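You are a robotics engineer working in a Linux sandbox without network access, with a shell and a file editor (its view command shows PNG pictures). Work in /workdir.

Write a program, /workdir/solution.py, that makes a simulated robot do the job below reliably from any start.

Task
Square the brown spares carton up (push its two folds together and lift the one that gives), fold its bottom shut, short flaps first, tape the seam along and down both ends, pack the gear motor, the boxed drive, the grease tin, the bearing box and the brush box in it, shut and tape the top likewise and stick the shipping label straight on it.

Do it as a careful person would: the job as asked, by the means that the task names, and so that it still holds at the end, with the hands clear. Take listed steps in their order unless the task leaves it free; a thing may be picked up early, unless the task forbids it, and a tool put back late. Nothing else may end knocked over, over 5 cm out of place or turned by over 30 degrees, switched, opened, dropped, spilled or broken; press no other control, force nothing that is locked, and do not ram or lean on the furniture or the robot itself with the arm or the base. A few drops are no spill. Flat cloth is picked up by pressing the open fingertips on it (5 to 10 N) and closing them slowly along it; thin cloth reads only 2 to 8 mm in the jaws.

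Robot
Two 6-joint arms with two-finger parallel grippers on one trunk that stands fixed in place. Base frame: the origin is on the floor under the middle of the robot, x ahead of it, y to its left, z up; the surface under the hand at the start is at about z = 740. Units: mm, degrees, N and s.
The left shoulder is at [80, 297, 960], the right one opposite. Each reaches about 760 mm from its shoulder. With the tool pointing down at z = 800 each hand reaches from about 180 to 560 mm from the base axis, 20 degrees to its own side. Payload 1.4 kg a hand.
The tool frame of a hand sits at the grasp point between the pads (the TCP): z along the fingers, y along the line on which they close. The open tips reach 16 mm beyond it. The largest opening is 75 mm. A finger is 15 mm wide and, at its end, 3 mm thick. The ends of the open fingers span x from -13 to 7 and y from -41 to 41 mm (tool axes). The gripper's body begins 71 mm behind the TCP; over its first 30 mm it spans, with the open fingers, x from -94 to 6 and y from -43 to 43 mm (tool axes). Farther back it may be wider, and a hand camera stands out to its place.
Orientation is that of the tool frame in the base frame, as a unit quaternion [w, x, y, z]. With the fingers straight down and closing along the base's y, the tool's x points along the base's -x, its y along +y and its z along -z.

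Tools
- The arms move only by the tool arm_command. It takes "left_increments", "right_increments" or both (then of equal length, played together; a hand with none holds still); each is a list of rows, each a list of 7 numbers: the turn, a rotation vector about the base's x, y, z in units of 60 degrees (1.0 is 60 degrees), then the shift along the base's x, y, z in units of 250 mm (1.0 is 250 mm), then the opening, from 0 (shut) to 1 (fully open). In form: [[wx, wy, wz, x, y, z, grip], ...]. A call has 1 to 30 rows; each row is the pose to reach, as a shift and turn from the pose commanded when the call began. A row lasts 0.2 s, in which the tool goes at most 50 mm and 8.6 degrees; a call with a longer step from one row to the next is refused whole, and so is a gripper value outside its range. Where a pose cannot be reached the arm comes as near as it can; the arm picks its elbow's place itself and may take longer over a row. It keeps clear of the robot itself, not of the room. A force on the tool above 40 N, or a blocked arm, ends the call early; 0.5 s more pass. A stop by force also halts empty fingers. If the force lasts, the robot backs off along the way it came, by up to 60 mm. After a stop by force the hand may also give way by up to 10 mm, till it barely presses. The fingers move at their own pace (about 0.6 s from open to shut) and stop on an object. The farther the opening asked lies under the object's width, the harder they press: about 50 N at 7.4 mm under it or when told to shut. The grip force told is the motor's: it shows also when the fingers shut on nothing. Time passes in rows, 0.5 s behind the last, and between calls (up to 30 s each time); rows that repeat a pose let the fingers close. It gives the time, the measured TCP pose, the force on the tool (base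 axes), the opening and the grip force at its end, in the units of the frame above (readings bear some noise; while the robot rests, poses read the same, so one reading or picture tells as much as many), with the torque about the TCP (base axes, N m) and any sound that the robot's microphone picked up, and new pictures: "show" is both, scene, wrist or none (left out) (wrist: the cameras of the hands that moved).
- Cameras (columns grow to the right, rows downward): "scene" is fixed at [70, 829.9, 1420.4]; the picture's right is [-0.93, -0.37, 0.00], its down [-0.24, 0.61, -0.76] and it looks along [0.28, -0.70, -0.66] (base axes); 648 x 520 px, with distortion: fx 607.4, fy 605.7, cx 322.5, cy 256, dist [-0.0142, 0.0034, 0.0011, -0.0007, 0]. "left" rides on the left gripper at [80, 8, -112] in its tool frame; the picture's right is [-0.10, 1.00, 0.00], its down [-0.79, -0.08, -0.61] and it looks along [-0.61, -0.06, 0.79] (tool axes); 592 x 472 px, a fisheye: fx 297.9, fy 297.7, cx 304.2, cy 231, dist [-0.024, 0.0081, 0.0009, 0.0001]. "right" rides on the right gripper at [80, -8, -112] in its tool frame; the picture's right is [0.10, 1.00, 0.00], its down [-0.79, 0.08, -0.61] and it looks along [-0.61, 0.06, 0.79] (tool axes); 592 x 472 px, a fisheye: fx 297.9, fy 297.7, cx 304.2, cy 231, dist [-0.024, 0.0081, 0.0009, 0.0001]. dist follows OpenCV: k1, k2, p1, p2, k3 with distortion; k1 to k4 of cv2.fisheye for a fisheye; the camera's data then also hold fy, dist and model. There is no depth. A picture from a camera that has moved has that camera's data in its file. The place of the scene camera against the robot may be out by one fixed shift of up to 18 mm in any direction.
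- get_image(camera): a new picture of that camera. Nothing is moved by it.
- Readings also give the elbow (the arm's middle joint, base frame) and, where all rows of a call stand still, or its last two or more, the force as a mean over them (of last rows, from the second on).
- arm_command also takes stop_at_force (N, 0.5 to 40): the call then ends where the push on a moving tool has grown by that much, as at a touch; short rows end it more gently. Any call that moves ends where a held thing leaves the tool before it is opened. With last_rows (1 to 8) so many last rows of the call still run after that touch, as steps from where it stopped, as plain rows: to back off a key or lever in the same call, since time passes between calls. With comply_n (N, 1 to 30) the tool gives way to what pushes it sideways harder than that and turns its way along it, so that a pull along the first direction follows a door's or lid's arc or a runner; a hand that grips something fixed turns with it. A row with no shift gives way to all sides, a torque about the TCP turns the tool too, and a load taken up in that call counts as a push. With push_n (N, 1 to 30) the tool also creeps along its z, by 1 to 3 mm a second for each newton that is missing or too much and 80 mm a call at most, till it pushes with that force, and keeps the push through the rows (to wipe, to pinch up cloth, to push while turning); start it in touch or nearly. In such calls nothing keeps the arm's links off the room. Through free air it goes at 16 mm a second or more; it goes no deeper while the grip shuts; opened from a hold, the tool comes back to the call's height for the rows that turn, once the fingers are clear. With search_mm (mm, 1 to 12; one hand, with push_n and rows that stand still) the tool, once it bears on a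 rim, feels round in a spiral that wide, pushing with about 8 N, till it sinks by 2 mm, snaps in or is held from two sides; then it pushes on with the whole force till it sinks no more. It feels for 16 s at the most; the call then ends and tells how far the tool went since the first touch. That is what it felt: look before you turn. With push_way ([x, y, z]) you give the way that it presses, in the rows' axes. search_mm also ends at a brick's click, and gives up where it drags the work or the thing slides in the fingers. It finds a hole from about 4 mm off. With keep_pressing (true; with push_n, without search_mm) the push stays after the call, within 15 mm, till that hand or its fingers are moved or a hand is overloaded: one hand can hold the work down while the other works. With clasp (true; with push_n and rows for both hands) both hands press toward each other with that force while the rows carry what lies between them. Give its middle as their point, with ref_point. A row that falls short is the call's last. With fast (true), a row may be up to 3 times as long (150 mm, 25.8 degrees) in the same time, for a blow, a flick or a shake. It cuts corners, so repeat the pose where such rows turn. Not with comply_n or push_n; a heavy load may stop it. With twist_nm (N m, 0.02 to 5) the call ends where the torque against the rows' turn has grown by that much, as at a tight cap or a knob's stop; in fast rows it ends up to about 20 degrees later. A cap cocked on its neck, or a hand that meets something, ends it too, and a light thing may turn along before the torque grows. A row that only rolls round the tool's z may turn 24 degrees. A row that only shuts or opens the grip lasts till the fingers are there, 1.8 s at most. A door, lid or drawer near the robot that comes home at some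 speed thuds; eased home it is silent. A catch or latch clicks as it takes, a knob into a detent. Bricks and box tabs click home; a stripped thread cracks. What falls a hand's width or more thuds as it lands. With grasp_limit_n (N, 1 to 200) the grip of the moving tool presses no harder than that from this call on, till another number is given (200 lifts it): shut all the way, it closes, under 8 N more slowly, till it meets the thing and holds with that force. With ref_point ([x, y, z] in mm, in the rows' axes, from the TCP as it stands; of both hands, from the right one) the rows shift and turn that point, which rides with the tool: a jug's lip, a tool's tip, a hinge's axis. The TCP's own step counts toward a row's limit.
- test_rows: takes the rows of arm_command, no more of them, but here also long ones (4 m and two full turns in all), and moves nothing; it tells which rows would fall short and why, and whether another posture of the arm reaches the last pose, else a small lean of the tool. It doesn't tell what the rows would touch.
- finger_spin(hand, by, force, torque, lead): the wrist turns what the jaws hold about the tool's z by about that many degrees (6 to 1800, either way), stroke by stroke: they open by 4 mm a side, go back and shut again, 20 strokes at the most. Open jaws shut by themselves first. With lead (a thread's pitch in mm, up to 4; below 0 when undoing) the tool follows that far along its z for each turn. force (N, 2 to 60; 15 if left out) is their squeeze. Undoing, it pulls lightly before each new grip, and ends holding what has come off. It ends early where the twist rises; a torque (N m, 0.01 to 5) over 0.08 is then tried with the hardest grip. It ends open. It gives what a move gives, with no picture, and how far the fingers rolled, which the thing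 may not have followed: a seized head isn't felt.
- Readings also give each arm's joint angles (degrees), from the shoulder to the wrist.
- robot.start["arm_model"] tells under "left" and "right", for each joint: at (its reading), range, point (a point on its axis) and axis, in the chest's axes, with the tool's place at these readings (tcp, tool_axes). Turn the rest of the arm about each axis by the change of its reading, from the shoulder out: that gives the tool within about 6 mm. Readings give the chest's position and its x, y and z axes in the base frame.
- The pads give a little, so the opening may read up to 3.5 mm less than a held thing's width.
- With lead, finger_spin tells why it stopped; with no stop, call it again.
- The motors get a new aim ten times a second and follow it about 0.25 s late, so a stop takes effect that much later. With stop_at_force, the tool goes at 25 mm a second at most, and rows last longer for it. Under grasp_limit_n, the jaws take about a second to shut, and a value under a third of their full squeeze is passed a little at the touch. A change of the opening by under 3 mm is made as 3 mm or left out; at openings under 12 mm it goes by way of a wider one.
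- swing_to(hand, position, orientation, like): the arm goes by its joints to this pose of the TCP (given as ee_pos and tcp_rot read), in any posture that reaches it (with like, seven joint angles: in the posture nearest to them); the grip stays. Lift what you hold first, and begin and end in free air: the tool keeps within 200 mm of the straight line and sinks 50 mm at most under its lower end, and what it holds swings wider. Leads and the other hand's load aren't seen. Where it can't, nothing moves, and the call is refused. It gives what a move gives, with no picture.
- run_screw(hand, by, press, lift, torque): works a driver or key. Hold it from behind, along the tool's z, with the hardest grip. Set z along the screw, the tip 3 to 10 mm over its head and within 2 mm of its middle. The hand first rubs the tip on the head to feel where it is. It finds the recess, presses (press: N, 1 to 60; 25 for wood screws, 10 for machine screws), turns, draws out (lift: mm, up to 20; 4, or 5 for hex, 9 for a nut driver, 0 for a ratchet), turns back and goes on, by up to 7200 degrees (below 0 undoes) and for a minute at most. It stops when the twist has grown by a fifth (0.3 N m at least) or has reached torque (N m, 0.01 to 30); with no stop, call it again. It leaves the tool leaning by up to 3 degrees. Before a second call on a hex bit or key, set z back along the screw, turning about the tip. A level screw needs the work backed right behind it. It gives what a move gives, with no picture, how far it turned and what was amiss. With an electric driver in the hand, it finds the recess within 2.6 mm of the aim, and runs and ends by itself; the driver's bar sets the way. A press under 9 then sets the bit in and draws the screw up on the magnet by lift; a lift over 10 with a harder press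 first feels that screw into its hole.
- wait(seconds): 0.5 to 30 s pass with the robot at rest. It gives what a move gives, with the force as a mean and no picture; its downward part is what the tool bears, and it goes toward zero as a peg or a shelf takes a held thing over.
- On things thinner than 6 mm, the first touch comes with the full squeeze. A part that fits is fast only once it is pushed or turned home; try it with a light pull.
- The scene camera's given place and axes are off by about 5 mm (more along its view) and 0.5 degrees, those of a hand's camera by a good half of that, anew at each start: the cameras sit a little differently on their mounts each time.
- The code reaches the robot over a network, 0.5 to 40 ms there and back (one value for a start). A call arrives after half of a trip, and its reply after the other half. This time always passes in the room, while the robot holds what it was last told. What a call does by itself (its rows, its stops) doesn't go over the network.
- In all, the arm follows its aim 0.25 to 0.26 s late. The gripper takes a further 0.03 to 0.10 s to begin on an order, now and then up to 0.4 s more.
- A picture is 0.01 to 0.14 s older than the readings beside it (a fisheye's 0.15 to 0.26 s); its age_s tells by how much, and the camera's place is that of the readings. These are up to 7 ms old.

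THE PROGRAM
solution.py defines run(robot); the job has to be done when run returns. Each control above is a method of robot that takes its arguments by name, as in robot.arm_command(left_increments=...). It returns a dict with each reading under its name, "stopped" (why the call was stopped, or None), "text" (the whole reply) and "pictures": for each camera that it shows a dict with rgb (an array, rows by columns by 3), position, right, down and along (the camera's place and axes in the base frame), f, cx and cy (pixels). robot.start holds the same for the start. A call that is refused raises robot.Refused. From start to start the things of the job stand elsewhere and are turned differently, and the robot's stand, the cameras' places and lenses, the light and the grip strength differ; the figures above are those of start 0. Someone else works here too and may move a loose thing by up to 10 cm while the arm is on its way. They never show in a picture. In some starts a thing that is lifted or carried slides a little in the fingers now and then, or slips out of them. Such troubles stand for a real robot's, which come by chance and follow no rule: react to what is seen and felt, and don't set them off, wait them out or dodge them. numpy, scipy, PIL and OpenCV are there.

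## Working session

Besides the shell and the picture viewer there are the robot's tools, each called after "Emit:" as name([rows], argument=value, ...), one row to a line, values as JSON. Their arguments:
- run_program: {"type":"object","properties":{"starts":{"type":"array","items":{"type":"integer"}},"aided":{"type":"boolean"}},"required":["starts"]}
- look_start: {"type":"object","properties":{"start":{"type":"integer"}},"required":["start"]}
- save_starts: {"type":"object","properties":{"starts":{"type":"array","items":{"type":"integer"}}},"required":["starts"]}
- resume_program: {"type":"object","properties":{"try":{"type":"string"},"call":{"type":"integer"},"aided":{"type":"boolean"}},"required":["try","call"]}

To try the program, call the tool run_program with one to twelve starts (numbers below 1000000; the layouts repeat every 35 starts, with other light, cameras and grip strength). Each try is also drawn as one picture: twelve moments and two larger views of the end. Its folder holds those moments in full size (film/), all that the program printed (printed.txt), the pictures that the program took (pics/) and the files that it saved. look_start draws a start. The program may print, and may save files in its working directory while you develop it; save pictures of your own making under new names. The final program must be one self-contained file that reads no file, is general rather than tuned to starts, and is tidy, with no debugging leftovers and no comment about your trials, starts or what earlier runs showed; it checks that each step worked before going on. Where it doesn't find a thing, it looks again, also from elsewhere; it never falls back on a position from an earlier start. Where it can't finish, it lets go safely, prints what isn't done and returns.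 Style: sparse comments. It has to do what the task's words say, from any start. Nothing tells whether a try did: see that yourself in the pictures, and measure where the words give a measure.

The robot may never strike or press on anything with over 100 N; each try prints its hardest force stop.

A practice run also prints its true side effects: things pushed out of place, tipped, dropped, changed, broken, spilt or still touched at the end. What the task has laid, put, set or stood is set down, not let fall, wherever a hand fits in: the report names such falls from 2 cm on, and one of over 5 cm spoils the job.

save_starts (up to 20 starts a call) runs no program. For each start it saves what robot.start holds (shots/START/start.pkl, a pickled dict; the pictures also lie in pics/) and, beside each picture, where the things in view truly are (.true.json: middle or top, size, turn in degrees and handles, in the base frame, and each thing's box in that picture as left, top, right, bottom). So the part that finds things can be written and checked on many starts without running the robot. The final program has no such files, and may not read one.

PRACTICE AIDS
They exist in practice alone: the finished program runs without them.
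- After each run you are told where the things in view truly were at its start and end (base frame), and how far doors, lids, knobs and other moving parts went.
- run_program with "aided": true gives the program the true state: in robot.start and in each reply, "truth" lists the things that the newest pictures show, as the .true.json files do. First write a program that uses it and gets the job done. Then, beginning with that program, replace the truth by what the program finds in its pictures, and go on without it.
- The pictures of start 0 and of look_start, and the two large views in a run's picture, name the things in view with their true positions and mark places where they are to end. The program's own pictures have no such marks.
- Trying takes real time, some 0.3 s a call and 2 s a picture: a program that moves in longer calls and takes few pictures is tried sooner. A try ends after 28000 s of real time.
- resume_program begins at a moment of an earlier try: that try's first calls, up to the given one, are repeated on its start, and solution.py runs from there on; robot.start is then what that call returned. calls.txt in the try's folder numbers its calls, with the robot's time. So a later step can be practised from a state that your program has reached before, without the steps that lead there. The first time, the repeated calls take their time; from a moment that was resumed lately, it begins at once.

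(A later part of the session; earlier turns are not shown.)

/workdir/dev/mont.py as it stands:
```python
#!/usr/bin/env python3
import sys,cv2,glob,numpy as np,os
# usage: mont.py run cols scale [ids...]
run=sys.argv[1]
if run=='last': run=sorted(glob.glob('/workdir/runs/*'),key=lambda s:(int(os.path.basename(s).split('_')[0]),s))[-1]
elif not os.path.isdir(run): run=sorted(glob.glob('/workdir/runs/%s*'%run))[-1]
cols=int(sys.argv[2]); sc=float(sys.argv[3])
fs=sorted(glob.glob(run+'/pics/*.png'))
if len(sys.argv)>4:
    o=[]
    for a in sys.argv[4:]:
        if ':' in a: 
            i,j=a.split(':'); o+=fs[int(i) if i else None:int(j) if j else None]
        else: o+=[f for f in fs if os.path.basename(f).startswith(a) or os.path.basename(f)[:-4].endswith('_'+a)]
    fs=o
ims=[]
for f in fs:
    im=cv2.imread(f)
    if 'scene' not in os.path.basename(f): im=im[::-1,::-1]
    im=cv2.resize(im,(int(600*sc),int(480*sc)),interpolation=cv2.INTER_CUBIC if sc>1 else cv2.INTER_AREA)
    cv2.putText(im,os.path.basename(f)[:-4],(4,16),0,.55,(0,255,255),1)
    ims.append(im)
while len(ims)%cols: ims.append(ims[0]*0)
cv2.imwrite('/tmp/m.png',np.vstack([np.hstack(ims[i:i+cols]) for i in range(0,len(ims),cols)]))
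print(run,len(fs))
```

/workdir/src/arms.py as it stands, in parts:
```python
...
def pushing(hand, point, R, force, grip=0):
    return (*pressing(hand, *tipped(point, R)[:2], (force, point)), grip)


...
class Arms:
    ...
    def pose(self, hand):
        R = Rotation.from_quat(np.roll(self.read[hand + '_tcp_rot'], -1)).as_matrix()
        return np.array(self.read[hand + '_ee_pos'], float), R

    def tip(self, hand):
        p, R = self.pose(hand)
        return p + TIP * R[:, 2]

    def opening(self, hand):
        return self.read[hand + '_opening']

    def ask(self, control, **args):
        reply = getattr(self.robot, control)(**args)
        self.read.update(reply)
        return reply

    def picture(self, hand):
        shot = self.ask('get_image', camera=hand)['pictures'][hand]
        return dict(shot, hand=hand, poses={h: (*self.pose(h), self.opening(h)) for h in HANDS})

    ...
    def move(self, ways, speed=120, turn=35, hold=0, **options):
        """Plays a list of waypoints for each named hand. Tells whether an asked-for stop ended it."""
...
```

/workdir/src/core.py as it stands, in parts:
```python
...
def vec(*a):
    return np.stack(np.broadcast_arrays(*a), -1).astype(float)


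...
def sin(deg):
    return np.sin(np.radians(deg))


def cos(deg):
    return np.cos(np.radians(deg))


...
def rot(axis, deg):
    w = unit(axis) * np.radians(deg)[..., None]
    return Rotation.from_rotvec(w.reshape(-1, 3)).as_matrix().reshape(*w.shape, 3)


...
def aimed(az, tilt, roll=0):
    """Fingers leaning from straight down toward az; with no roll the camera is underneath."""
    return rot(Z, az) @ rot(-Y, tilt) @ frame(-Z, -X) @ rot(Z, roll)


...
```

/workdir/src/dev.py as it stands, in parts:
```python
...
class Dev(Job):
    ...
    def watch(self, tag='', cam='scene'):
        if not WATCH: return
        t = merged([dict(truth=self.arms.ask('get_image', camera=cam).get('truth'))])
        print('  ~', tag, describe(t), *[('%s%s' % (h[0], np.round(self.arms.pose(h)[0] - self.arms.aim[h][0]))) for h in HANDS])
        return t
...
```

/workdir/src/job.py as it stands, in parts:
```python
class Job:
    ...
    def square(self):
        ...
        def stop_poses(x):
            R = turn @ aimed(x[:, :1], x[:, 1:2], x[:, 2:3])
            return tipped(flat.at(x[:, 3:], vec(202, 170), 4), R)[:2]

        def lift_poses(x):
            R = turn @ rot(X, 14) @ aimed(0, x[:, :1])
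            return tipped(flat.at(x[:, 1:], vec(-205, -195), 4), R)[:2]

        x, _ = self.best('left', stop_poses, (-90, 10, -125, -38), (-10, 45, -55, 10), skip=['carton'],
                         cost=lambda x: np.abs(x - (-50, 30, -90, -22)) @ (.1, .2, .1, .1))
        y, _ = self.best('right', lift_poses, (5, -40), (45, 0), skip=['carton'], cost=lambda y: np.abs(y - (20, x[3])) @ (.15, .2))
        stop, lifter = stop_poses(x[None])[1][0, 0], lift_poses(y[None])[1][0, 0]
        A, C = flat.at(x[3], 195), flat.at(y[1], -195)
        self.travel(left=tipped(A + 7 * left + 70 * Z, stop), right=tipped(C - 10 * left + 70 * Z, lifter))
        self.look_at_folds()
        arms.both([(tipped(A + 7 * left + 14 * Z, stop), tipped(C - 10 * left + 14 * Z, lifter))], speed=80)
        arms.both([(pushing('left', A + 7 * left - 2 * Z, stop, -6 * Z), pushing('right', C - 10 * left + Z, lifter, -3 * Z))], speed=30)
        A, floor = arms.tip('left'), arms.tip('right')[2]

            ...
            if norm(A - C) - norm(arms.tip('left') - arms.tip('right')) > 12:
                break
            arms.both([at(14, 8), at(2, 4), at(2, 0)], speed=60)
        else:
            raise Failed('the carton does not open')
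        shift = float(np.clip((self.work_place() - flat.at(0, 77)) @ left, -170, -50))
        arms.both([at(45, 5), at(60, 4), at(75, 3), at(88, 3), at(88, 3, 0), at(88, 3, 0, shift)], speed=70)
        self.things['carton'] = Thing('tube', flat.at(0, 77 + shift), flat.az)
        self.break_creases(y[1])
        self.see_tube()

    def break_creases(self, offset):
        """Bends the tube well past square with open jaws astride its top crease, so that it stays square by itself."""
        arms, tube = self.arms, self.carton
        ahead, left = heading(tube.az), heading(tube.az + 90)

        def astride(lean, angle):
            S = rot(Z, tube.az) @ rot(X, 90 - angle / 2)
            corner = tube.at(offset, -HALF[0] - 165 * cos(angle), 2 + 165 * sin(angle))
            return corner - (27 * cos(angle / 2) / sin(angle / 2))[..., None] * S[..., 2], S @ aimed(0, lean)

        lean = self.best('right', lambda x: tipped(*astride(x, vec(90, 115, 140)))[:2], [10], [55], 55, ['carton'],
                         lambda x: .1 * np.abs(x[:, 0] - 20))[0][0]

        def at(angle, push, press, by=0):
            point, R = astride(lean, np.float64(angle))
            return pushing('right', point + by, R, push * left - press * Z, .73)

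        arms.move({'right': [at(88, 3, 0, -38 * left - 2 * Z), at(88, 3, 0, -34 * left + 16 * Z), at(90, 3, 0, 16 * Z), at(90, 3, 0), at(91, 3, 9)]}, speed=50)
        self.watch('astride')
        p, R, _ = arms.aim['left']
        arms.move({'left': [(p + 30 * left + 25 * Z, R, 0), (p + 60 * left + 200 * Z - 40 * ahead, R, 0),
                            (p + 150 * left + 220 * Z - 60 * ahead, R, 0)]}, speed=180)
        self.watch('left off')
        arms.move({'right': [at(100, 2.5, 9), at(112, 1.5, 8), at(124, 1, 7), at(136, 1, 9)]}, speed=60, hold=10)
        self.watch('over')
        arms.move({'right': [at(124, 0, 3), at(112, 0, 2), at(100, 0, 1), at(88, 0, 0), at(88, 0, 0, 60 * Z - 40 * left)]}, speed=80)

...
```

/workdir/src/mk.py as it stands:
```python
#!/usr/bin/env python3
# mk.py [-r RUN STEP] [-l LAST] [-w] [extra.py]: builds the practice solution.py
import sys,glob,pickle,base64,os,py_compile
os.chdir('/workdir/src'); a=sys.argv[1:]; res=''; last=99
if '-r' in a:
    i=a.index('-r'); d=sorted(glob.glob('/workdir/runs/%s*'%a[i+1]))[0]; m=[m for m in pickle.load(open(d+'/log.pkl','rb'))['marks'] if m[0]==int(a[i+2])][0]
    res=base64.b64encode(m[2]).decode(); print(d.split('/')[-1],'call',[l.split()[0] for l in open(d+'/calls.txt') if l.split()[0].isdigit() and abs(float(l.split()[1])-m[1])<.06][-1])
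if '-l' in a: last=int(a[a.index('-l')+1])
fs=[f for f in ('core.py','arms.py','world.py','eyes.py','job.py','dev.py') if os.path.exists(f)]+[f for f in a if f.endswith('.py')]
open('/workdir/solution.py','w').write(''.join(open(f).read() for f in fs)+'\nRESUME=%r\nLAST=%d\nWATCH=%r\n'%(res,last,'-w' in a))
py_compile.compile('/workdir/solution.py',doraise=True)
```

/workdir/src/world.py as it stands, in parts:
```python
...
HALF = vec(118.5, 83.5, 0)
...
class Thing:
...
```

```bash
cd /workdir/dev; python3 mont.py last 4 .66 3:; cat ../runs/055_start5/calls.txt | cut -c1-110
```

```text
/workdir/runs/055_start5 11
1 1.4 s arm_command
2 1.4 s get_image
3 1.4 s get_image
4 2.6 s arm_command
5 2.6 s get_image
6 2.6 s get_image
7 4.8 s arm_command
8 4.8 s get_image
9 4.8 s get_image
10 6.2 s arm_command
11 7.9 s arm_command
12 10.1 s arm_command
13 15.1 s arm_command
14 19.6 s arm_command
15 24.0 s arm_command
16 24.0 s get_image
17 26.7 s arm_command
18 26.7 s get_image
19 31.4 s arm_command
20 31.4 s get_image
21 34.8 s arm_command
22 36.1 s arm_command
23 37.5 s arm_command
24 37.5 s get_image
25 37.5 s get_image
26 40.1 s arm_command
27 45.0 s arm_command
28 50.1 s arm_command
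29 51.8 s arm_command
```

View /tmp/m.png

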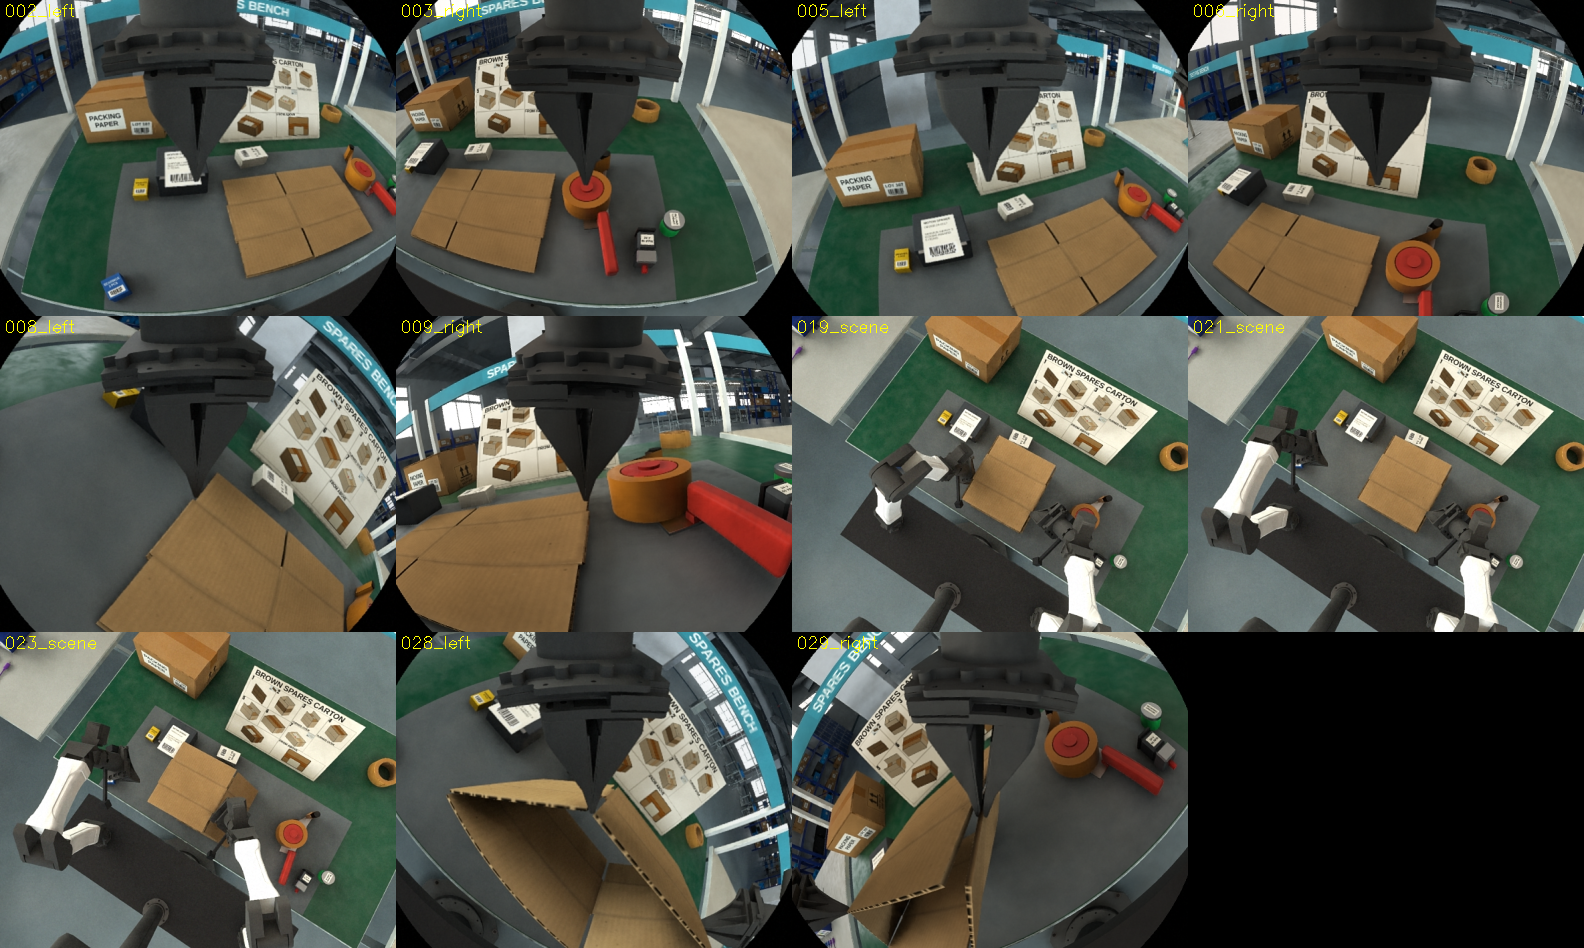

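```bash
cd /workdir/src; cat > /workdir/dev/x2.py <<'E'

def run(robot):
    job = Dev(robot); arms = job.arms; globals()['WATCH'] = True
    tube = Thing('tube', vec(385, 3), 0); left = Y
    def at(angle, push, press, by=0):
        angle = np.float64(angle); S = rot(X, 90 - angle / 2)
        corner = tube.at(-22, -HALF[0] - 165 * cos(angle), 2 + 165 * sin(angle))
        return pushing('right', corner - 27 * cos(angle / 2) / sin(angle / 2) * S[:, 2] + by, S @ aimed(0, 20), push * left - press * Z, .73)
    arms.aim['right'] = at(136, 1, 9)
    for k in range(3):
        arms.ask('wait', seconds=8); print(arms.read['right_contact_force'])
        arms.move({'right': [at(124, 0, 3), at(112, 0, 3)]}, speed=60); job.watch(112); print(arms.read['right_contact_force'])
        arms.move({'right': [at(100, 0, 3), at(90, 0, 3)]}, speed=60); job.watch(90); print(arms.read['right_contact_force'])
        arms.move({'right': [at(85, 0, 0, 10 * Z), at(75, 0, 0, 15 * Z)]}, speed=40); job.watch(75)
        arms.move({'right': [at(80, 0, 2), at(90, 2, 9), at(100, 2.5, 9), at(112, 1.5, 8), at(124, 1, 7), at(136, 1, 9)]}, speed=60); job.watch('over')
E
./mk.py -w ../dev/x2.py
```

```text
(no output)
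```

Emit:
resume_program(try="055_start5", call=20, aided=true)

```text
start 5: the program ran to its end; ended at 85 s after 27 calls; force stops 0; side effects: so carton right bottom is still touched; so carton back bottom is still touched; picture: runs/056_start5/film.png
truly, at the start (base frame, mm): brown spares carton middle [385.0, 80.0, 742.0], turned -90.0 degrees; gear motor middle [311.0, -405.0, 760.0], turned -94.0 degrees; brown spares carton inside top [340.0, 80.0, 823.0], turned -90.0 degrees; boxed drive middle [587.0, 87.0, 756.0], turned -173.0 degrees; grease tin middle [374.0, -472.0, 760.0], turned 178.0 degrees; bearing box middle [252.0, 440.0, 754.0], turned -60.0 degrees; brush box middle [502.0, 400.0, 751.0], turned -91.0 degrees; shipping label middle [505.0, 295.0, 815.0], turned -90.0 degrees; label feeder middle [531.0, 295.0, 777.0], turned -90.0 degrees; brown spares carton left wall middle [385.0, 115.0, 748.0], turned to 2.0 degrees (shut 90.0, open 0.0); red tape gun middle [409.0, -296.0, 769.0], turned 10.0 degrees; brown spares carton left bottom flap middle [298.0, 115.0, 748.0], turned to 0.0 degrees (shut 90.0, open 0.0); brown spares carton left top flap middle [472.0, 115.0, 748.0], turned to 0.0 degrees (shut 90.0, open 0.0); brown spares carton front bottom flap middle [294.0, 80.0, 742.0], turned to 0.0 degrees (shut 90.0, open 0.0); brown spares carton front top flap middle [476.0, 80.0, 742.0], turned to 0.0 degrees (shut 90.0, open 0.0); brown spares carton right bottom flap middle [298.0, -115.0, 745.0], turned to -0.0 degrees (shut 90.0, open 0.0)
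truly, at the end (base frame, mm): brown spares carton middle [404.0, -4.0, 744.0], turned -96.0 degrees; gear motor middle [311.0, -405.0, 760.0], turned -94.0 degrees; brown spares carton inside top [356.0, 1.0, 824.0], turned -96.0 degrees; boxed drive middle [587.0, 87.0, 756.0], turned -173.0 degrees; grease tin middle [374.0, -472.0, 760.0], turned 178.0 degrees; bearing box middle [252.0, 440.0, 754.0], turned -60.0 degrees; brush box middle [502.0, 400.0, 751.0], turned -91.0 degrees; shipping label middle [505.0, 295.0, 815.0], turned -90.0 degrees; brown spares carton right bottom flap middle [308.0, -54.0, 800.0], turned to -1.1 degrees (shut 90.0, open 0.0); brown spares carton right wall middle [395.0, -63.0, 804.0], turned to 135.0 degrees (shut 90.0, open 0.0); brown spares carton front bottom flap middle [313.0, 6.0, 742.0], turned to 2.7 degrees (shut 90.0, open 0.0); brown spares carton back bottom flap middle [320.0, 119.0, 856.0], turned to 0.1 degrees (shut 90.0, open 0.0); brown spares carton back wall middle [411.0, 109.0, 861.0], turned to 45.0 degrees (shut 90.0, open 0.0); brown spares carton right top flap middle [482.0, -73.0, 808.0], turned to 0.0 degrees (shut 90.0, open 0.0); brown spares carton front top flap middle [495.0, -14.0, 749.0], turned to 1.1 degrees (shut 90.0, open 0.0); brown spares carton left bottom flap middle [333.0, 177.0, 797.0], turned to 0.5 degrees (shut 90.0, open 0.0)
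truly, parts that move: brown spares carton left wall turns from 90 (shut) to 0 (open) degrees: 2 at the start, 2 to 96.7 on the way, 96.7 at the end; brown spares carton left bottom flap turns from 90 (shut) to 0 (open) degrees: 0 at the start, 0 to 0.5 on the way, 0.5 at the end; brown spares carton left top flap turns from 90 (shut) to 0 (open) degrees: 0 at the start, 0 to 0 on the way, 0 at the end; brown spares carton front bottom flap turns from 90 (shut) to 0 (open) degrees: 0 at the start, 0 to 2.7 on the way, 2.7 at the end; brown spares carton front top flap turns from 90 (shut) to 0 (open) degrees: 0 at the start, 0 to 1.1 on the way, 1.1 at the end; brown spares carton right bottom flap turns from 90 (shut) to 0 (open) degrees: -0 at the start, -2.7 to -0 on the way, -1.1 at the end; brown spares carton back bottom flap turns from 90 (shut) to 0 (open) degrees: 0 at the start, -2.5 to 0.1 on the way, 0.1 at the end; brown spares carton right wall turns from 90 (shut) to 0 (open) degrees: 2 at the start, 2 to 135 on the way, 135 at the end
[-0.9, -2.9, 7.9]
  ~ 112 c[390.  47. 811.] az94 lean10 w[115.1]  l[0. 0. 0.] r[-18.  -2.   2.]
[0.4, 0.0, 1.0]
  ~ 90 c[396.  18. 823.] az90 lean2 w[93.9]  l[0. 0. 0.] r[-17.  -2.   2.]
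[0.0, 0.9, 1.0]
  ~ 75 c[402.  -9. 837.] az90 lean2 w[85.0]  l[0. 0. 0.] r[-18.  -3.  -1.]
  ~ over c[401.  61. 795.] az87 lean18 w[135.0]  l[0. 0. 0.] r[-2.  9. 25.]
[0.7, -1.9, 7.0]
  ~ 112 c[395.  41. 811.] az91 lean11 w[115.3]  l[1. 0. 1.] r[-19.  -4.  -0.]
[0.0, 0.7, -0.1]
  ~ 90 c[401.  13. 823.] az89 lean2 w[95.3]  l[1. 0. 1.] r[-17.  -1.   1.]
[1.0, 0.8, 1.4]
  ~ 75 c[406. -13. 838.] az89 lean2 w[84.7]  l[1. 0. 1.] r[-17.  -4.   0.]
  ~ over c[405.  53. 796.] az84 lean18 w[135.0]  l[1. 0. 1.] r[-7.  7. 18.]
[0.1, -0.7, 5.5]
  ~ 112 c[409.  37. 815.] az85 lean8 w[110.4]  l[1. 0. 1.] r[-19.  -4.  -1.]
[-0.6, 0.2, -0.3]
  ~ 90 c[414.   6. 825.] az83 lean1 w[89.9] rb=-2 l[1. 0. 1.] r[-21.  -4.  -2.]
[0.6, 0.3, -0.9]
  ~ 75 c[422. -29. 840.] az83 lean4 w[83.9] bb=-2 rb=-2 l[1. 0. 1.] r[-19.  -4.  -1.]
  ~ over c[408.  46. 798.] az81 lean18 w[135.0] fb=2 l[1. 0. 1.] r[-8.  4. 16.]
```

```bash
cd /workdir/src; python3 - <<'E'
s=open('/workdir/dev/x2.py').read()
a=s.index("    arms.aim['right']")
s=s[:a]+'''    arms.aim['right'] = at(136, 1, 9)
    wide = lambda w: (*w[:2], 1)
    for wait in (4, 10):
        arms.ask('wait', seconds=wait)
        arms.move({'right': [at(124, 0, 3), at(112, 0, 2), at(100, 0, 1), at(95, 0, 0)]}, speed=60)
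        arms.move({'right': [wide(at(90, 0, 0, 8 * Z)), wide(at(85, 0, 0, 15 * Z - 10 * left))]}, speed=30); job.watch(85)
        arms.move({'right': [wide(at(85, 0, 0, 20 * Z - 45 * left))]}, speed=30); job.watch('off')
        arms.move({'right': [at(85, 0, 0, 15 * Z), at(88, 0, 0), at(90, 2, 9), at(100, 2.5, 9), at(112, 1.5, 8), at(124, 1, 7), at(136, 1, 9)]}, speed=60); job.watch('over')
'''
open('/workdir/dev/x2.py','w').write(s)
E
./mk.py -w ../dev/x2.py
```

```text
(no output)
```

Emit:
resume_program(try="055_start5", call=20, aided=true)

```text
start 5: the program ran to its end; ended at 69 s after 16 calls; force stops 0; side effects: so carton right bottom is still touched; so carton back is still touched; so carton back bottom is still touched; picture: runs/057_start5/film.png
truly, at the start (base frame, mm): brown spares carton middle [385.0, 80.0, 742.0], turned -90.0 degrees; gear motor middle [311.0, -405.0, 760.0], turned -94.0 degrees; brown spares carton inside top [340.0, 80.0, 823.0], turned -90.0 degrees; boxed drive middle [587.0, 87.0, 756.0], turned -173.0 degrees; grease tin middle [374.0, -472.0, 760.0], turned 178.0 degrees; bearing box middle [252.0, 440.0, 754.0], turned -60.0 degrees; brush box middle [502.0, 400.0, 751.0], turned -91.0 degrees; shipping label middle [505.0, 295.0, 815.0], turned -90.0 degrees; label feeder middle [531.0, 295.0, 777.0], turned -90.0 degrees; brown spares carton left wall middle [385.0, 115.0, 748.0], turned to 2.0 degrees (shut 90.0, open 0.0); red tape gun middle [409.0, -296.0, 769.0], turned 10.0 degrees; brown spares carton left bottom flap middle [298.0, 115.0, 748.0], turned to 0.0 degrees (shut 90.0, open 0.0); brown spares carton left top flap middle [472.0, 115.0, 748.0], turned to 0.0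 degrees (shut 90.0, open 0.0); brown spares carton front bottom flap middle [294.0, 80.0, 742.0], turned to 0.0 degrees (shut 90.0, open 0.0); brown spares carton front top flap middle [476.0, 80.0, 742.0], turned to 0.0 degrees (shut 90.0, open 0.0); brown spares carton right bottom flap middle [298.0, -115.0, 745.0], turned to -0.0 degrees (shut 90.0, open 0.0)
truly, at the end (base frame, mm): brown spares carton middle [404.0, -6.0, 744.0], turned -96.0 degrees; gear motor middle [311.0, -405.0, 760.0], turned -94.0 degrees; brown spares carton inside top [356.0, -1.0, 824.0], turned -96.0 degrees; boxed drive middle [587.0, 87.0, 756.0], turned -173.0 degrees; grease tin middle [374.0, -472.0, 760.0], turned 178.0 degrees; bearing box middle [252.0, 440.0, 754.0], turned -60.0 degrees; brush box middle [502.0, 400.0, 751.0], turned -91.0 degrees; shipping label middle [505.0, 295.0, 815.0], turned -90.0 degrees; brown spares carton right bottom flap middle [309.0, -56.0, 800.0], turned to -1.4 degrees (shut 90.0, open 0.0); brown spares carton right wall middle [396.0, -64.0, 804.0], turned to 135.0 degrees (shut 90.0, open 0.0); brown spares carton front bottom flap middle [314.0, 4.0, 742.0], turned to 2.6 degrees (shut 90.0, open 0.0); brown spares carton back bottom flap middle [320.0, 117.0, 857.0], turned to -0.2 degrees (shut 90.0, open 0.0); brown spares carton back wall middle [411.0, 108.0, 861.0], turned to 45.0 degrees (shut 90.0, open 0.0); brown spares carton right top flap middle [482.0, -74.0, 807.0], turned to 0.0 degrees (shut 90.0, open 0.0); brown spares carton front top flap middle [495.0, -15.0, 749.0], turned to 0.7 degrees (shut 90.0, open 0.0); brown spares carton left bottom flap middle [333.0, 175.0, 798.0], turned to 0.7 degrees (shut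 90.0, open 0.0)
truly, parts that move: brown spares carton left wall turns from 90 (shut) to 0 (open) degrees: 2 at the start, 2 to 2 on the way, 2 at the end; brown spares carton left bottom flap turns from 90 (shut) to 0 (open) degrees: 0 at the start, 0 to 0.7 on the way, 0.7 at the end; brown spares carton left top flap turns from 90 (shut) to 0 (open) degrees: 0 at the start, 0 to 0 on the way, 0 at the end; brown spares carton front bottom flap turns from 90 (shut) to 0 (open) degrees: 0 at the start, 0 to 2.6 on the way, 2.6 at the end; brown spares carton front top flap turns from 90 (shut) to 0 (open) degrees: 0 at the start, 0 to 0.7 on the way, 0.7 at the end; brown spares carton right bottom flap turns from 90 (shut) to 0 (open) degrees: -0 at the start, -2.5 to -0 on the way, -1.4 at the end; brown spares carton right wall turns from 90 (shut) to 0 (open) degrees: 135 at the start, 83.9 to 135 on the way, 135 at the end; brown spares carton back bottom flap turns from 90 (shut) to 0 (open) degrees: -0.1 at the start, -2.5 to -0.1 on the way, -0.2 at the end
  ~ 85 c[403.   7. 841.] az89 lean4 w[84.5]  l[0. 0. 0.] r[-17.  -4.  -3.]
  ~ off c[399. -27. 844.] az89 lean5 w[84.1]  l[0. 0. 0.] r[-20.  -4.  -5.]
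  ~ over c[405.  53. 797.] az83 lean18 w[135.0]  l[0. 0. 0.] r[-8.  8. 17.]
  ~ 85 c[421. -10. 844.] az84 lean6 w[84.5] bb=-2 rb=-2 l[1. 0. 1.] r[-18.  -4.  -5.]
  ~ off c[419. -46. 847.] az84 lean7 w[83.9] bb=-2 rb=-2 l[1. 0. 1.] r[-20.  -5.  -5.]
  ~ over c[408.  45. 798.] az82 lean18 w[135.0] fb=2 l[1. 0. 1.] r[-9.  2. 15.]
```

```bash
cd /workdir/dev; python3 - <<'E'
import cv2,glob,numpy as np
fs=sorted(glob.glob('/workdir/runs/057_start5/pics/*scene.png'))[-6:-2]; print(fs)
cv2.imwrite('/tmp/m.png',np.hstack([cv2.resize(cv2.imread(f)[190:430,190:430],None,fx=1.7,fy=1.7,interpolation=cv2.INTER_CUBIC) for f in fs]))
E
```

```text
['/workdir/runs/057_start5/pics/031_scene.png', '/workdir/runs/057_start5/pics/033_scene.png', '/workdir/runs/057_start5/pics/035_scene.png', '/workdir/runs/057_start5/pics/040_scene.png']
```

View /tmp/m.png

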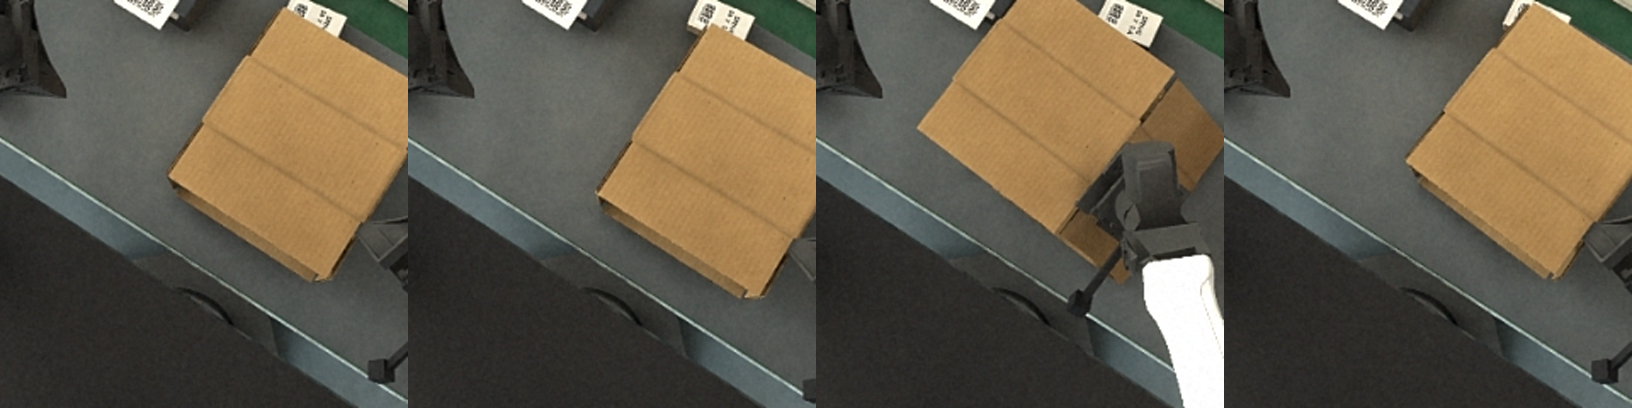

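```bash
cd /workdir/src; cat > /workdir/dev/x2.py <<'E'

def run(robot):
    job = Dev(robot); arms = job.arms
    arms.picture('right'); print(arms.tip('right'), arms.pose('right')[1], arms.opening('right'))
E
./mk.py -w ../dev/x2.py
```

```text
(no output)
```

Emit:
resume_program(try="055_start5", call=16, aided=true)

```text
start 5: the program ran to its end; ended at 24 s after 1 calls; force stops 0; side effects: so carton left is still touched; so carton right bottom is still touched; so carton back bottom is still touched; picture: runs/058_start5/film.png
truly, at the start (base frame, mm): brown spares carton middle [385.0, 80.0, 742.0], turned -90.0 degrees; gear motor middle [311.0, -405.0, 760.0], turned -94.0 degrees; brown spares carton inside top [340.0, 80.0, 823.0], turned -90.0 degrees; boxed drive middle [587.0, 87.0, 756.0], turned -173.0 degrees; grease tin middle [374.0, -472.0, 760.0], turned 178.0 degrees; bearing box middle [252.0, 440.0, 754.0], turned -60.0 degrees; brush box middle [502.0, 400.0, 751.0], turned -91.0 degrees; shipping label middle [505.0, 295.0, 815.0], turned -90.0 degrees; label feeder middle [531.0, 295.0, 777.0], turned -90.0 degrees; brown spares carton left wall middle [385.0, 115.0, 748.0], turned to 2.0 degrees (shut 90.0, open 0.0); red tape gun middle [409.0, -296.0, 769.0], turned 10.0 degrees; brown spares carton left bottom flap middle [298.0, 115.0, 748.0], turned to 0.0 degrees (shut 90.0, open 0.0); brown spares carton left top flap middle [472.0, 115.0, 748.0], turned to 0.0 degrees (shut 90.0, open 0.0); brown spares carton front bottom flap middle [294.0, 80.0, 742.0], turned to 0.0 degrees (shut 90.0, open 0.0); brown spares carton front top flap middle [476.0, 80.0, 742.0], turned to 0.0 degrees (shut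 90.0, open 0.0); brown spares carton right bottom flap middle [298.0, -115.0, 745.0], turned to -0.0 degrees (shut 90.0, open 0.0)
truly, at the end (base frame, mm): brown spares carton middle [390.0, 10.0, 742.0], turned -87.0 degrees; gear motor middle [311.0, -405.0, 760.0], turned -94.0 degrees; brown spares carton inside top [345.0, 8.0, 824.0], turned -87.0 degrees; boxed drive middle [587.0, 87.0, 756.0], turned -173.0 degrees; grease tin middle [374.0, -472.0, 760.0], turned 178.0 degrees; bearing box middle [252.0, 440.0, 754.0], turned -60.0 degrees; brush box middle [502.0, 400.0, 751.0], turned -91.0 degrees; shipping label middle [505.0, 295.0, 815.0], turned -90.0 degrees; brown spares carton right bottom flap middle [308.0, -101.0, 823.0], turned to -0.0 degrees (shut 90.0, open 0.0); brown spares carton left wall middle [384.0, 136.0, 823.0], turned to 96.7 degrees (shut 90.0, open 0.0); brown spares carton left bottom flap middle [296.0, 132.0, 823.0], turned to 0.0 degrees (shut 90.0, open 0.0); brown spares carton right wall middle [395.0, -97.0, 823.0], turned to 96.7 degrees (shut 90.0, open 0.0); brown spares carton front bottom flap middle [299.0, 6.0, 742.0], turned to 0.2 degrees (shut 90.0, open 0.0); brown spares carton left top flap middle [471.0, 141.0, 823.0], turned to 0.0 degrees (shut 90.0, open 0.0); brown spares carton back bottom flap middle [298.0, 24.0, 904.0], turned to -0.1 degrees (shut 90.0, open 0.0); brown spares carton back wall middle [389.0, 29.0, 904.0], turned to 83.3 degrees (shut 90.0, open 0.0)
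truly, parts that move: brown spares carton left wall turns from 90 (shut) to 0 (open) degrees: 2 at the start, 2 to 96.7 on the way, 96.7 at the end; brown spares carton left bottom flap turns from 90 (shut) to 0 (open) degrees: 0 at the start, 0 to 0 on the way, 0 at the end; brown spares carton left top flap turns from 90 (shut) to 0 (open) degrees: 0 at the start, 0 to 0 on the way, 0 at the end; brown spares carton front bottom flap turns from 90 (shut) to 0 (open) degrees: 0 at the start, 0 to 0.2 on the way, 0.2 at the end; brown spares carton front top flap turns from 90 (shut) to 0 (open) degrees: 0 at the start, 0 to 0 on the way, 0 at the end; brown spares carton right bottom flap turns from 90 (shut) to 0 (open) degrees: -0 at the start, -0 to -0 on the way, -0 at the end; brown spares carton back bottom flap turns from 90 (shut) to 0 (open) degrees: 0 at the start, -0.1 to 0 on the way, -0.1 at the end; brown spares carton right wall turns from 90 (shut) to 0 (open) degrees: 2 at the start, 2 to 96.7 on the way, 96.7 at the end
[ 334.9 -102.   877.2] [[-0.9  0.   0.3]
 [ 0.2  0.7  0.6]
 [-0.2  0.7 -0.7]] 54.6
```

```bash
cd /workdir/dev; python3 mont.py last 1 1.5 -1:
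```

```text
/workdir/runs/058_start5 1
```

View /tmp/m.png

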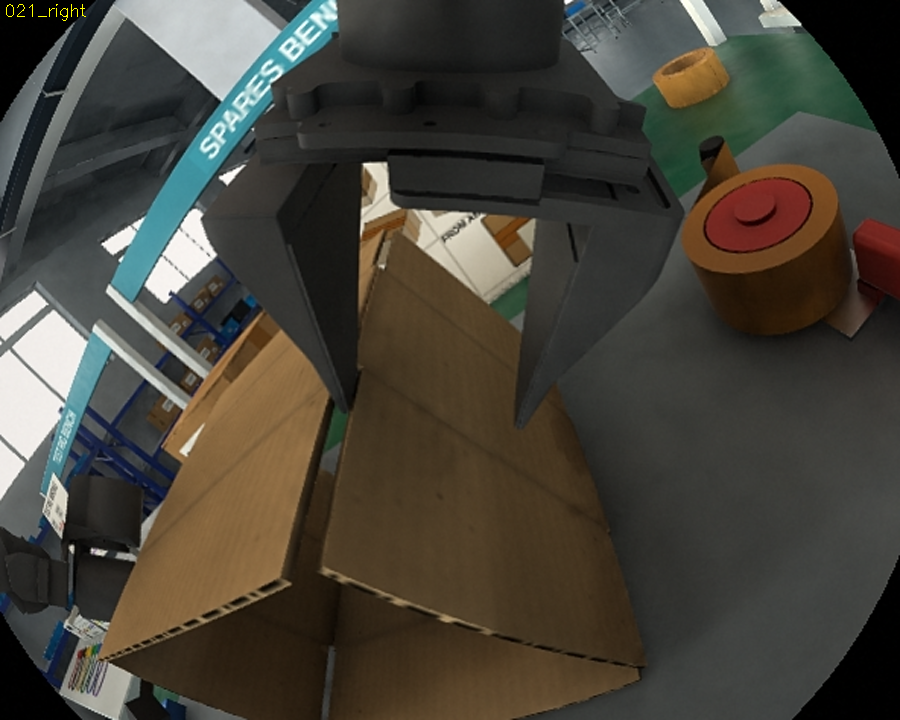

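```bash
cd /workdir/src; python3 - <<'E'
s=open('job.py').read()
s=s.replace("self.break_creases(y[1])","self.break_creases()").replace("def break_creases(self, offset):","def break_creases(self):").replace("corner = tube.at(offset,","corner = tube.at(-5,")
s=s.replace("(5, -40), (45, 0), skip","(5, -28), (45, 0), skip").replace("(-90, 10, -125, -38)","(-90, 10, -125, -32)").replace("(-50, 30, -90, -22)","(-50, 30, -90, -15)")
s=s.replace("speed=60, hold=10)\n        self.watch('over')","speed=60)\n        arms.ask('wait', seconds=6)\n        self.watch('over')")
s=s.replace("at(88, 0, 0, 60 * Z - 40 * left)]}, speed=80)","at(88, 0, 0, 60 * Z - 50 * left)]}, speed=80)\n        self.watch('off')")
open('job.py','w').write(s)
E
./mk.py -w
```

```text
(no output)
```

Emit:
run_program(starts=[5], aided=true)

```text
start 5: the program ran to its end; ended at 99 s after 67 calls; force stops 0; side effects: none; picture: runs/059_start5/film.png
truly, at the start (base frame, mm): brown spares carton middle [385.0, 80.0, 742.0], turned -90.0 degrees; gear motor middle [311.0, -405.0, 760.0], turned -94.0 degrees; brown spares carton inside top [340.0, 80.0, 823.0], turned -90.0 degrees; boxed drive middle [587.0, 87.0, 756.0], turned -173.0 degrees; grease tin middle [374.0, -472.0, 760.0], turned 178.0 degrees; bearing box middle [252.0, 440.0, 754.0], turned -60.0 degrees; brush box middle [502.0, 400.0, 751.0], turned -91.0 degrees; shipping label middle [505.0, 295.0, 815.0], turned -90.0 degrees; label feeder middle [531.0, 295.0, 777.0], turned -90.0 degrees; brown spares carton left wall middle [385.0, 115.0, 748.0], turned to 2.0 degrees (shut 90.0, open 0.0); red tape gun middle [409.0, -296.0, 769.0], turned 10.0 degrees; brown spares carton left bottom flap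 middle [298.0, 115.0, 748.0], turned to 0.0 degrees (shut 90.0, open 0.0); brown spares carton left top flap middle [472.0, 115.0, 748.0], turned to 0.0 degrees (shut 90.0, open 0.0); brown spares carton front bottom flap middle [294.0, 80.0, 742.0], turned to 0.0 degrees (shut 90.0, open 0.0); brown spares carton front top flap middle [476.0, 80.0, 742.0], turned to 0.0 degrees (shut 90.0, open 0.0); brown spares carton right bottom flap middle [298.0, -115.0, 745.0], turned to -0.0 degrees (shut 90.0, open 0.0)
truly, at the end (base frame, mm): brown spares carton middle [299.0, 6.0, 871.0], turned -91.0 degrees; gear motor middle [311.0, -405.0, 760.0], turned -94.0 degrees; brown spares carton inside top [380.0, 5.0, 916.0], turned -91.0 degrees; boxed drive middle [587.0, 87.0, 756.0], turned -173.0 degrees; grease tin middle [374.0, -472.0, 760.0], turned 178.0 degrees; bearing box middle [252.0, 440.0, 754.0], turned -60.0 degrees; brush box middle [502.0, 400.0, 751.0], turned -91.0 degrees; shipping label middle [505.0, 295.0, 815.0], turned -90.0 degrees; brown spares carton front bottom flap middle [298.0, 6.0, 963.0], turned to -1.1 degrees (shut 90.0, open 0.0); brown spares carton left bottom flap middle [380.0, 79.0, 908.0], turned to 105.0 degrees (shut 90.0, open 0.0); brown spares carton right bottom flap middle [381.0, -76.0, 907.0], turned to 105.4 degrees (shut 90.0, open 0.0); brown spares carton back bottom flap middle [463.0, -3.0, 963.0], turned to -0.9 degrees (shut 90.0, open 0.0); brown spares carton right wall middle [379.0, -115.0, 871.0], turned to 87.5 degrees (shut 90.0, open 0.0); brown spares carton left wall middle [382.0, 118.0, 871.0], turned to 87.5 degrees (shut 90.0, open 0.0); brown spares carton back wall middle [462.0, -3.0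, 871.0], turned to 92.5 degrees (shut 90.0, open 0.0); brown spares carton right top flap middle [379.0, -115.0, 784.0], turned to -0.0 degrees (shut 90.0, open 0.0)
truly, parts that move: brown spares carton left wall turns from 90 (shut) to 0 (open) degrees: 2 at the start, 2 to 92.4 on the way, 87.5 at the end; brown spares carton left bottom flap turns from 90 (shut) to 0 (open) degrees: 0 at the start, 0 to 163.9 on the way, 105 at the end; brown spares carton left top flap turns from 90 (shut) to 0 (open) degrees: 0 at the start, 0 to 0 on the way, -0 at the end; brown spares carton front bottom flap turns from 90 (shut) to 0 (open) degrees: 0 at the start, -1.1 to 1.3 on the way, -1.1 at the end; brown spares carton front top flap turns from 90 (shut) to 0 (open) degrees: 0 at the start, 0 to 2 on the way, 2 at the end; brown spares carton right bottom flap turns from 90 (shut) to 0 (open) degrees: -0 at the start, -0 to 163.7 on the way, 105.4 at the end; brown spares carton back bottom flap turns from 90 (shut) to 0 (open) degrees: 0 at the start, -1.7 to 1.1 on the way, -0.9 at the end; brown spares carton right wall turns from 90 (shut) to 0 (open) degrees: 2 at the start, 2 to 135 on the way, 87.5 at the end
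[0] look round t=0
[1] square the carton t=3
  opened 7.6 393.2 15.5
  ~ astride c[392.   6. 823.] az95 lean1 w[85.6]  l[-6.  9. -6.] r[21.  9. 30.]
  ~ left off c[392.   6. 825.] az95 lean2 w[85.7]  l[-1. -0. -2.] r[21. 10. 30.]
  ~ over c[391.  60. 784.] az95 lean24 w[135.0]  l[-1. -0. -2.] r[17. 23. 39.]
  ~ off c[395. -13. 823.] az96 lean0 w[90.9]  l[-1. -0. -2.] r[-1.  0. -3.]
  tube c[395. -13. 824.] az96 lean0 w[90.9]  guess [385.  -0.] 0
[2] stand the carton up t=43
  stand {'left': (array([40.3,  0. ]), np.float64(15.055476609688405)), 'right': (array([37.2,  0.1]), np.float64(12.411077266856406))}
  carton c[384.   3. 871.] az88 lean0 w[86.2]  guess [385.  -0.] 90
[3] fold the short bottom flaps t=69
  ~ (-3, 48, 45) c[384.   2. 871.] az89 lean0 w[86.2]  l[ 2.  2. -2.] r[0. 1. 2.]
  ~ (20, 48, 45, (5, 2)) c[385.   1. 871.] az89 lean0 w[86.7] lb=18 rb=19 l[ 3. 11. -1.] r[ 2. -9. -1.]
  ~ (48, 44, 45, (3.5, 4)) c[385.   1. 871.] az89 lean0 w[86.8] lb=47 rb=47 l[ 2. 11.  2.] r[ 3. -9.  3.]
  ~ (54, 20, 42, (2, 5.5)) c[385.   1. 871.] az89 lean0 w[87.2] lb=71 rb=71 l[ 3.  0. 15.] r[ 5.  2. 15.]
  ~ (54, 0, 35, (0, 6)) c[383.   1. 871.] az89 lean0 w[87.6] lb=98 rb=96 l[ 3. -8. 15.] r[ 5. 11. 16.]
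  ~ (46, -30, 24, (-3, 6)) c[383.   1. 871.] az89 lean0 w[87.6] lb=140 rb=141 l[  5. -13.  15.] r[ 8. 14. 13.]
  ~ (36, -48, 18, (-5, 4.5)) c[383.   2. 871.] az89 lean0 w[87.6] lb=163 rb=163 l[  5. -14.  10.] r[ 7. 14. 10.]
  ~ (44, -25, 24) c[380.   2. 871.] az89 lean0 w[87.5] lb=123 rb=122 l[-2. -2. -1.] r[-2.  3. -0.]
  ~ (50, 10, 35) c[381.   2. 871.] az89 lean0 w[87.5] lb=105 rb=105 l[ 1. -0. -1.] r[-0.  1. -2.]
  ~ (40, 70, 40) c[380.   1. 871.] az88 lean0 w[87.5] lb=105 rb=105 l[-2. -1. -4.] r[-1.  1. -3.]
  ~ (-20, 110, 40) c[380.   2. 871.] az89 lean0 w[87.5] lb=105 rb=105 l[-1.  1. -0.] r[-2.  1. -3.]
  carton c[381.   2. 871.] az88 lean0 w[87.5] lb=105 rb=105 guess [383.9   3. ] 88
```

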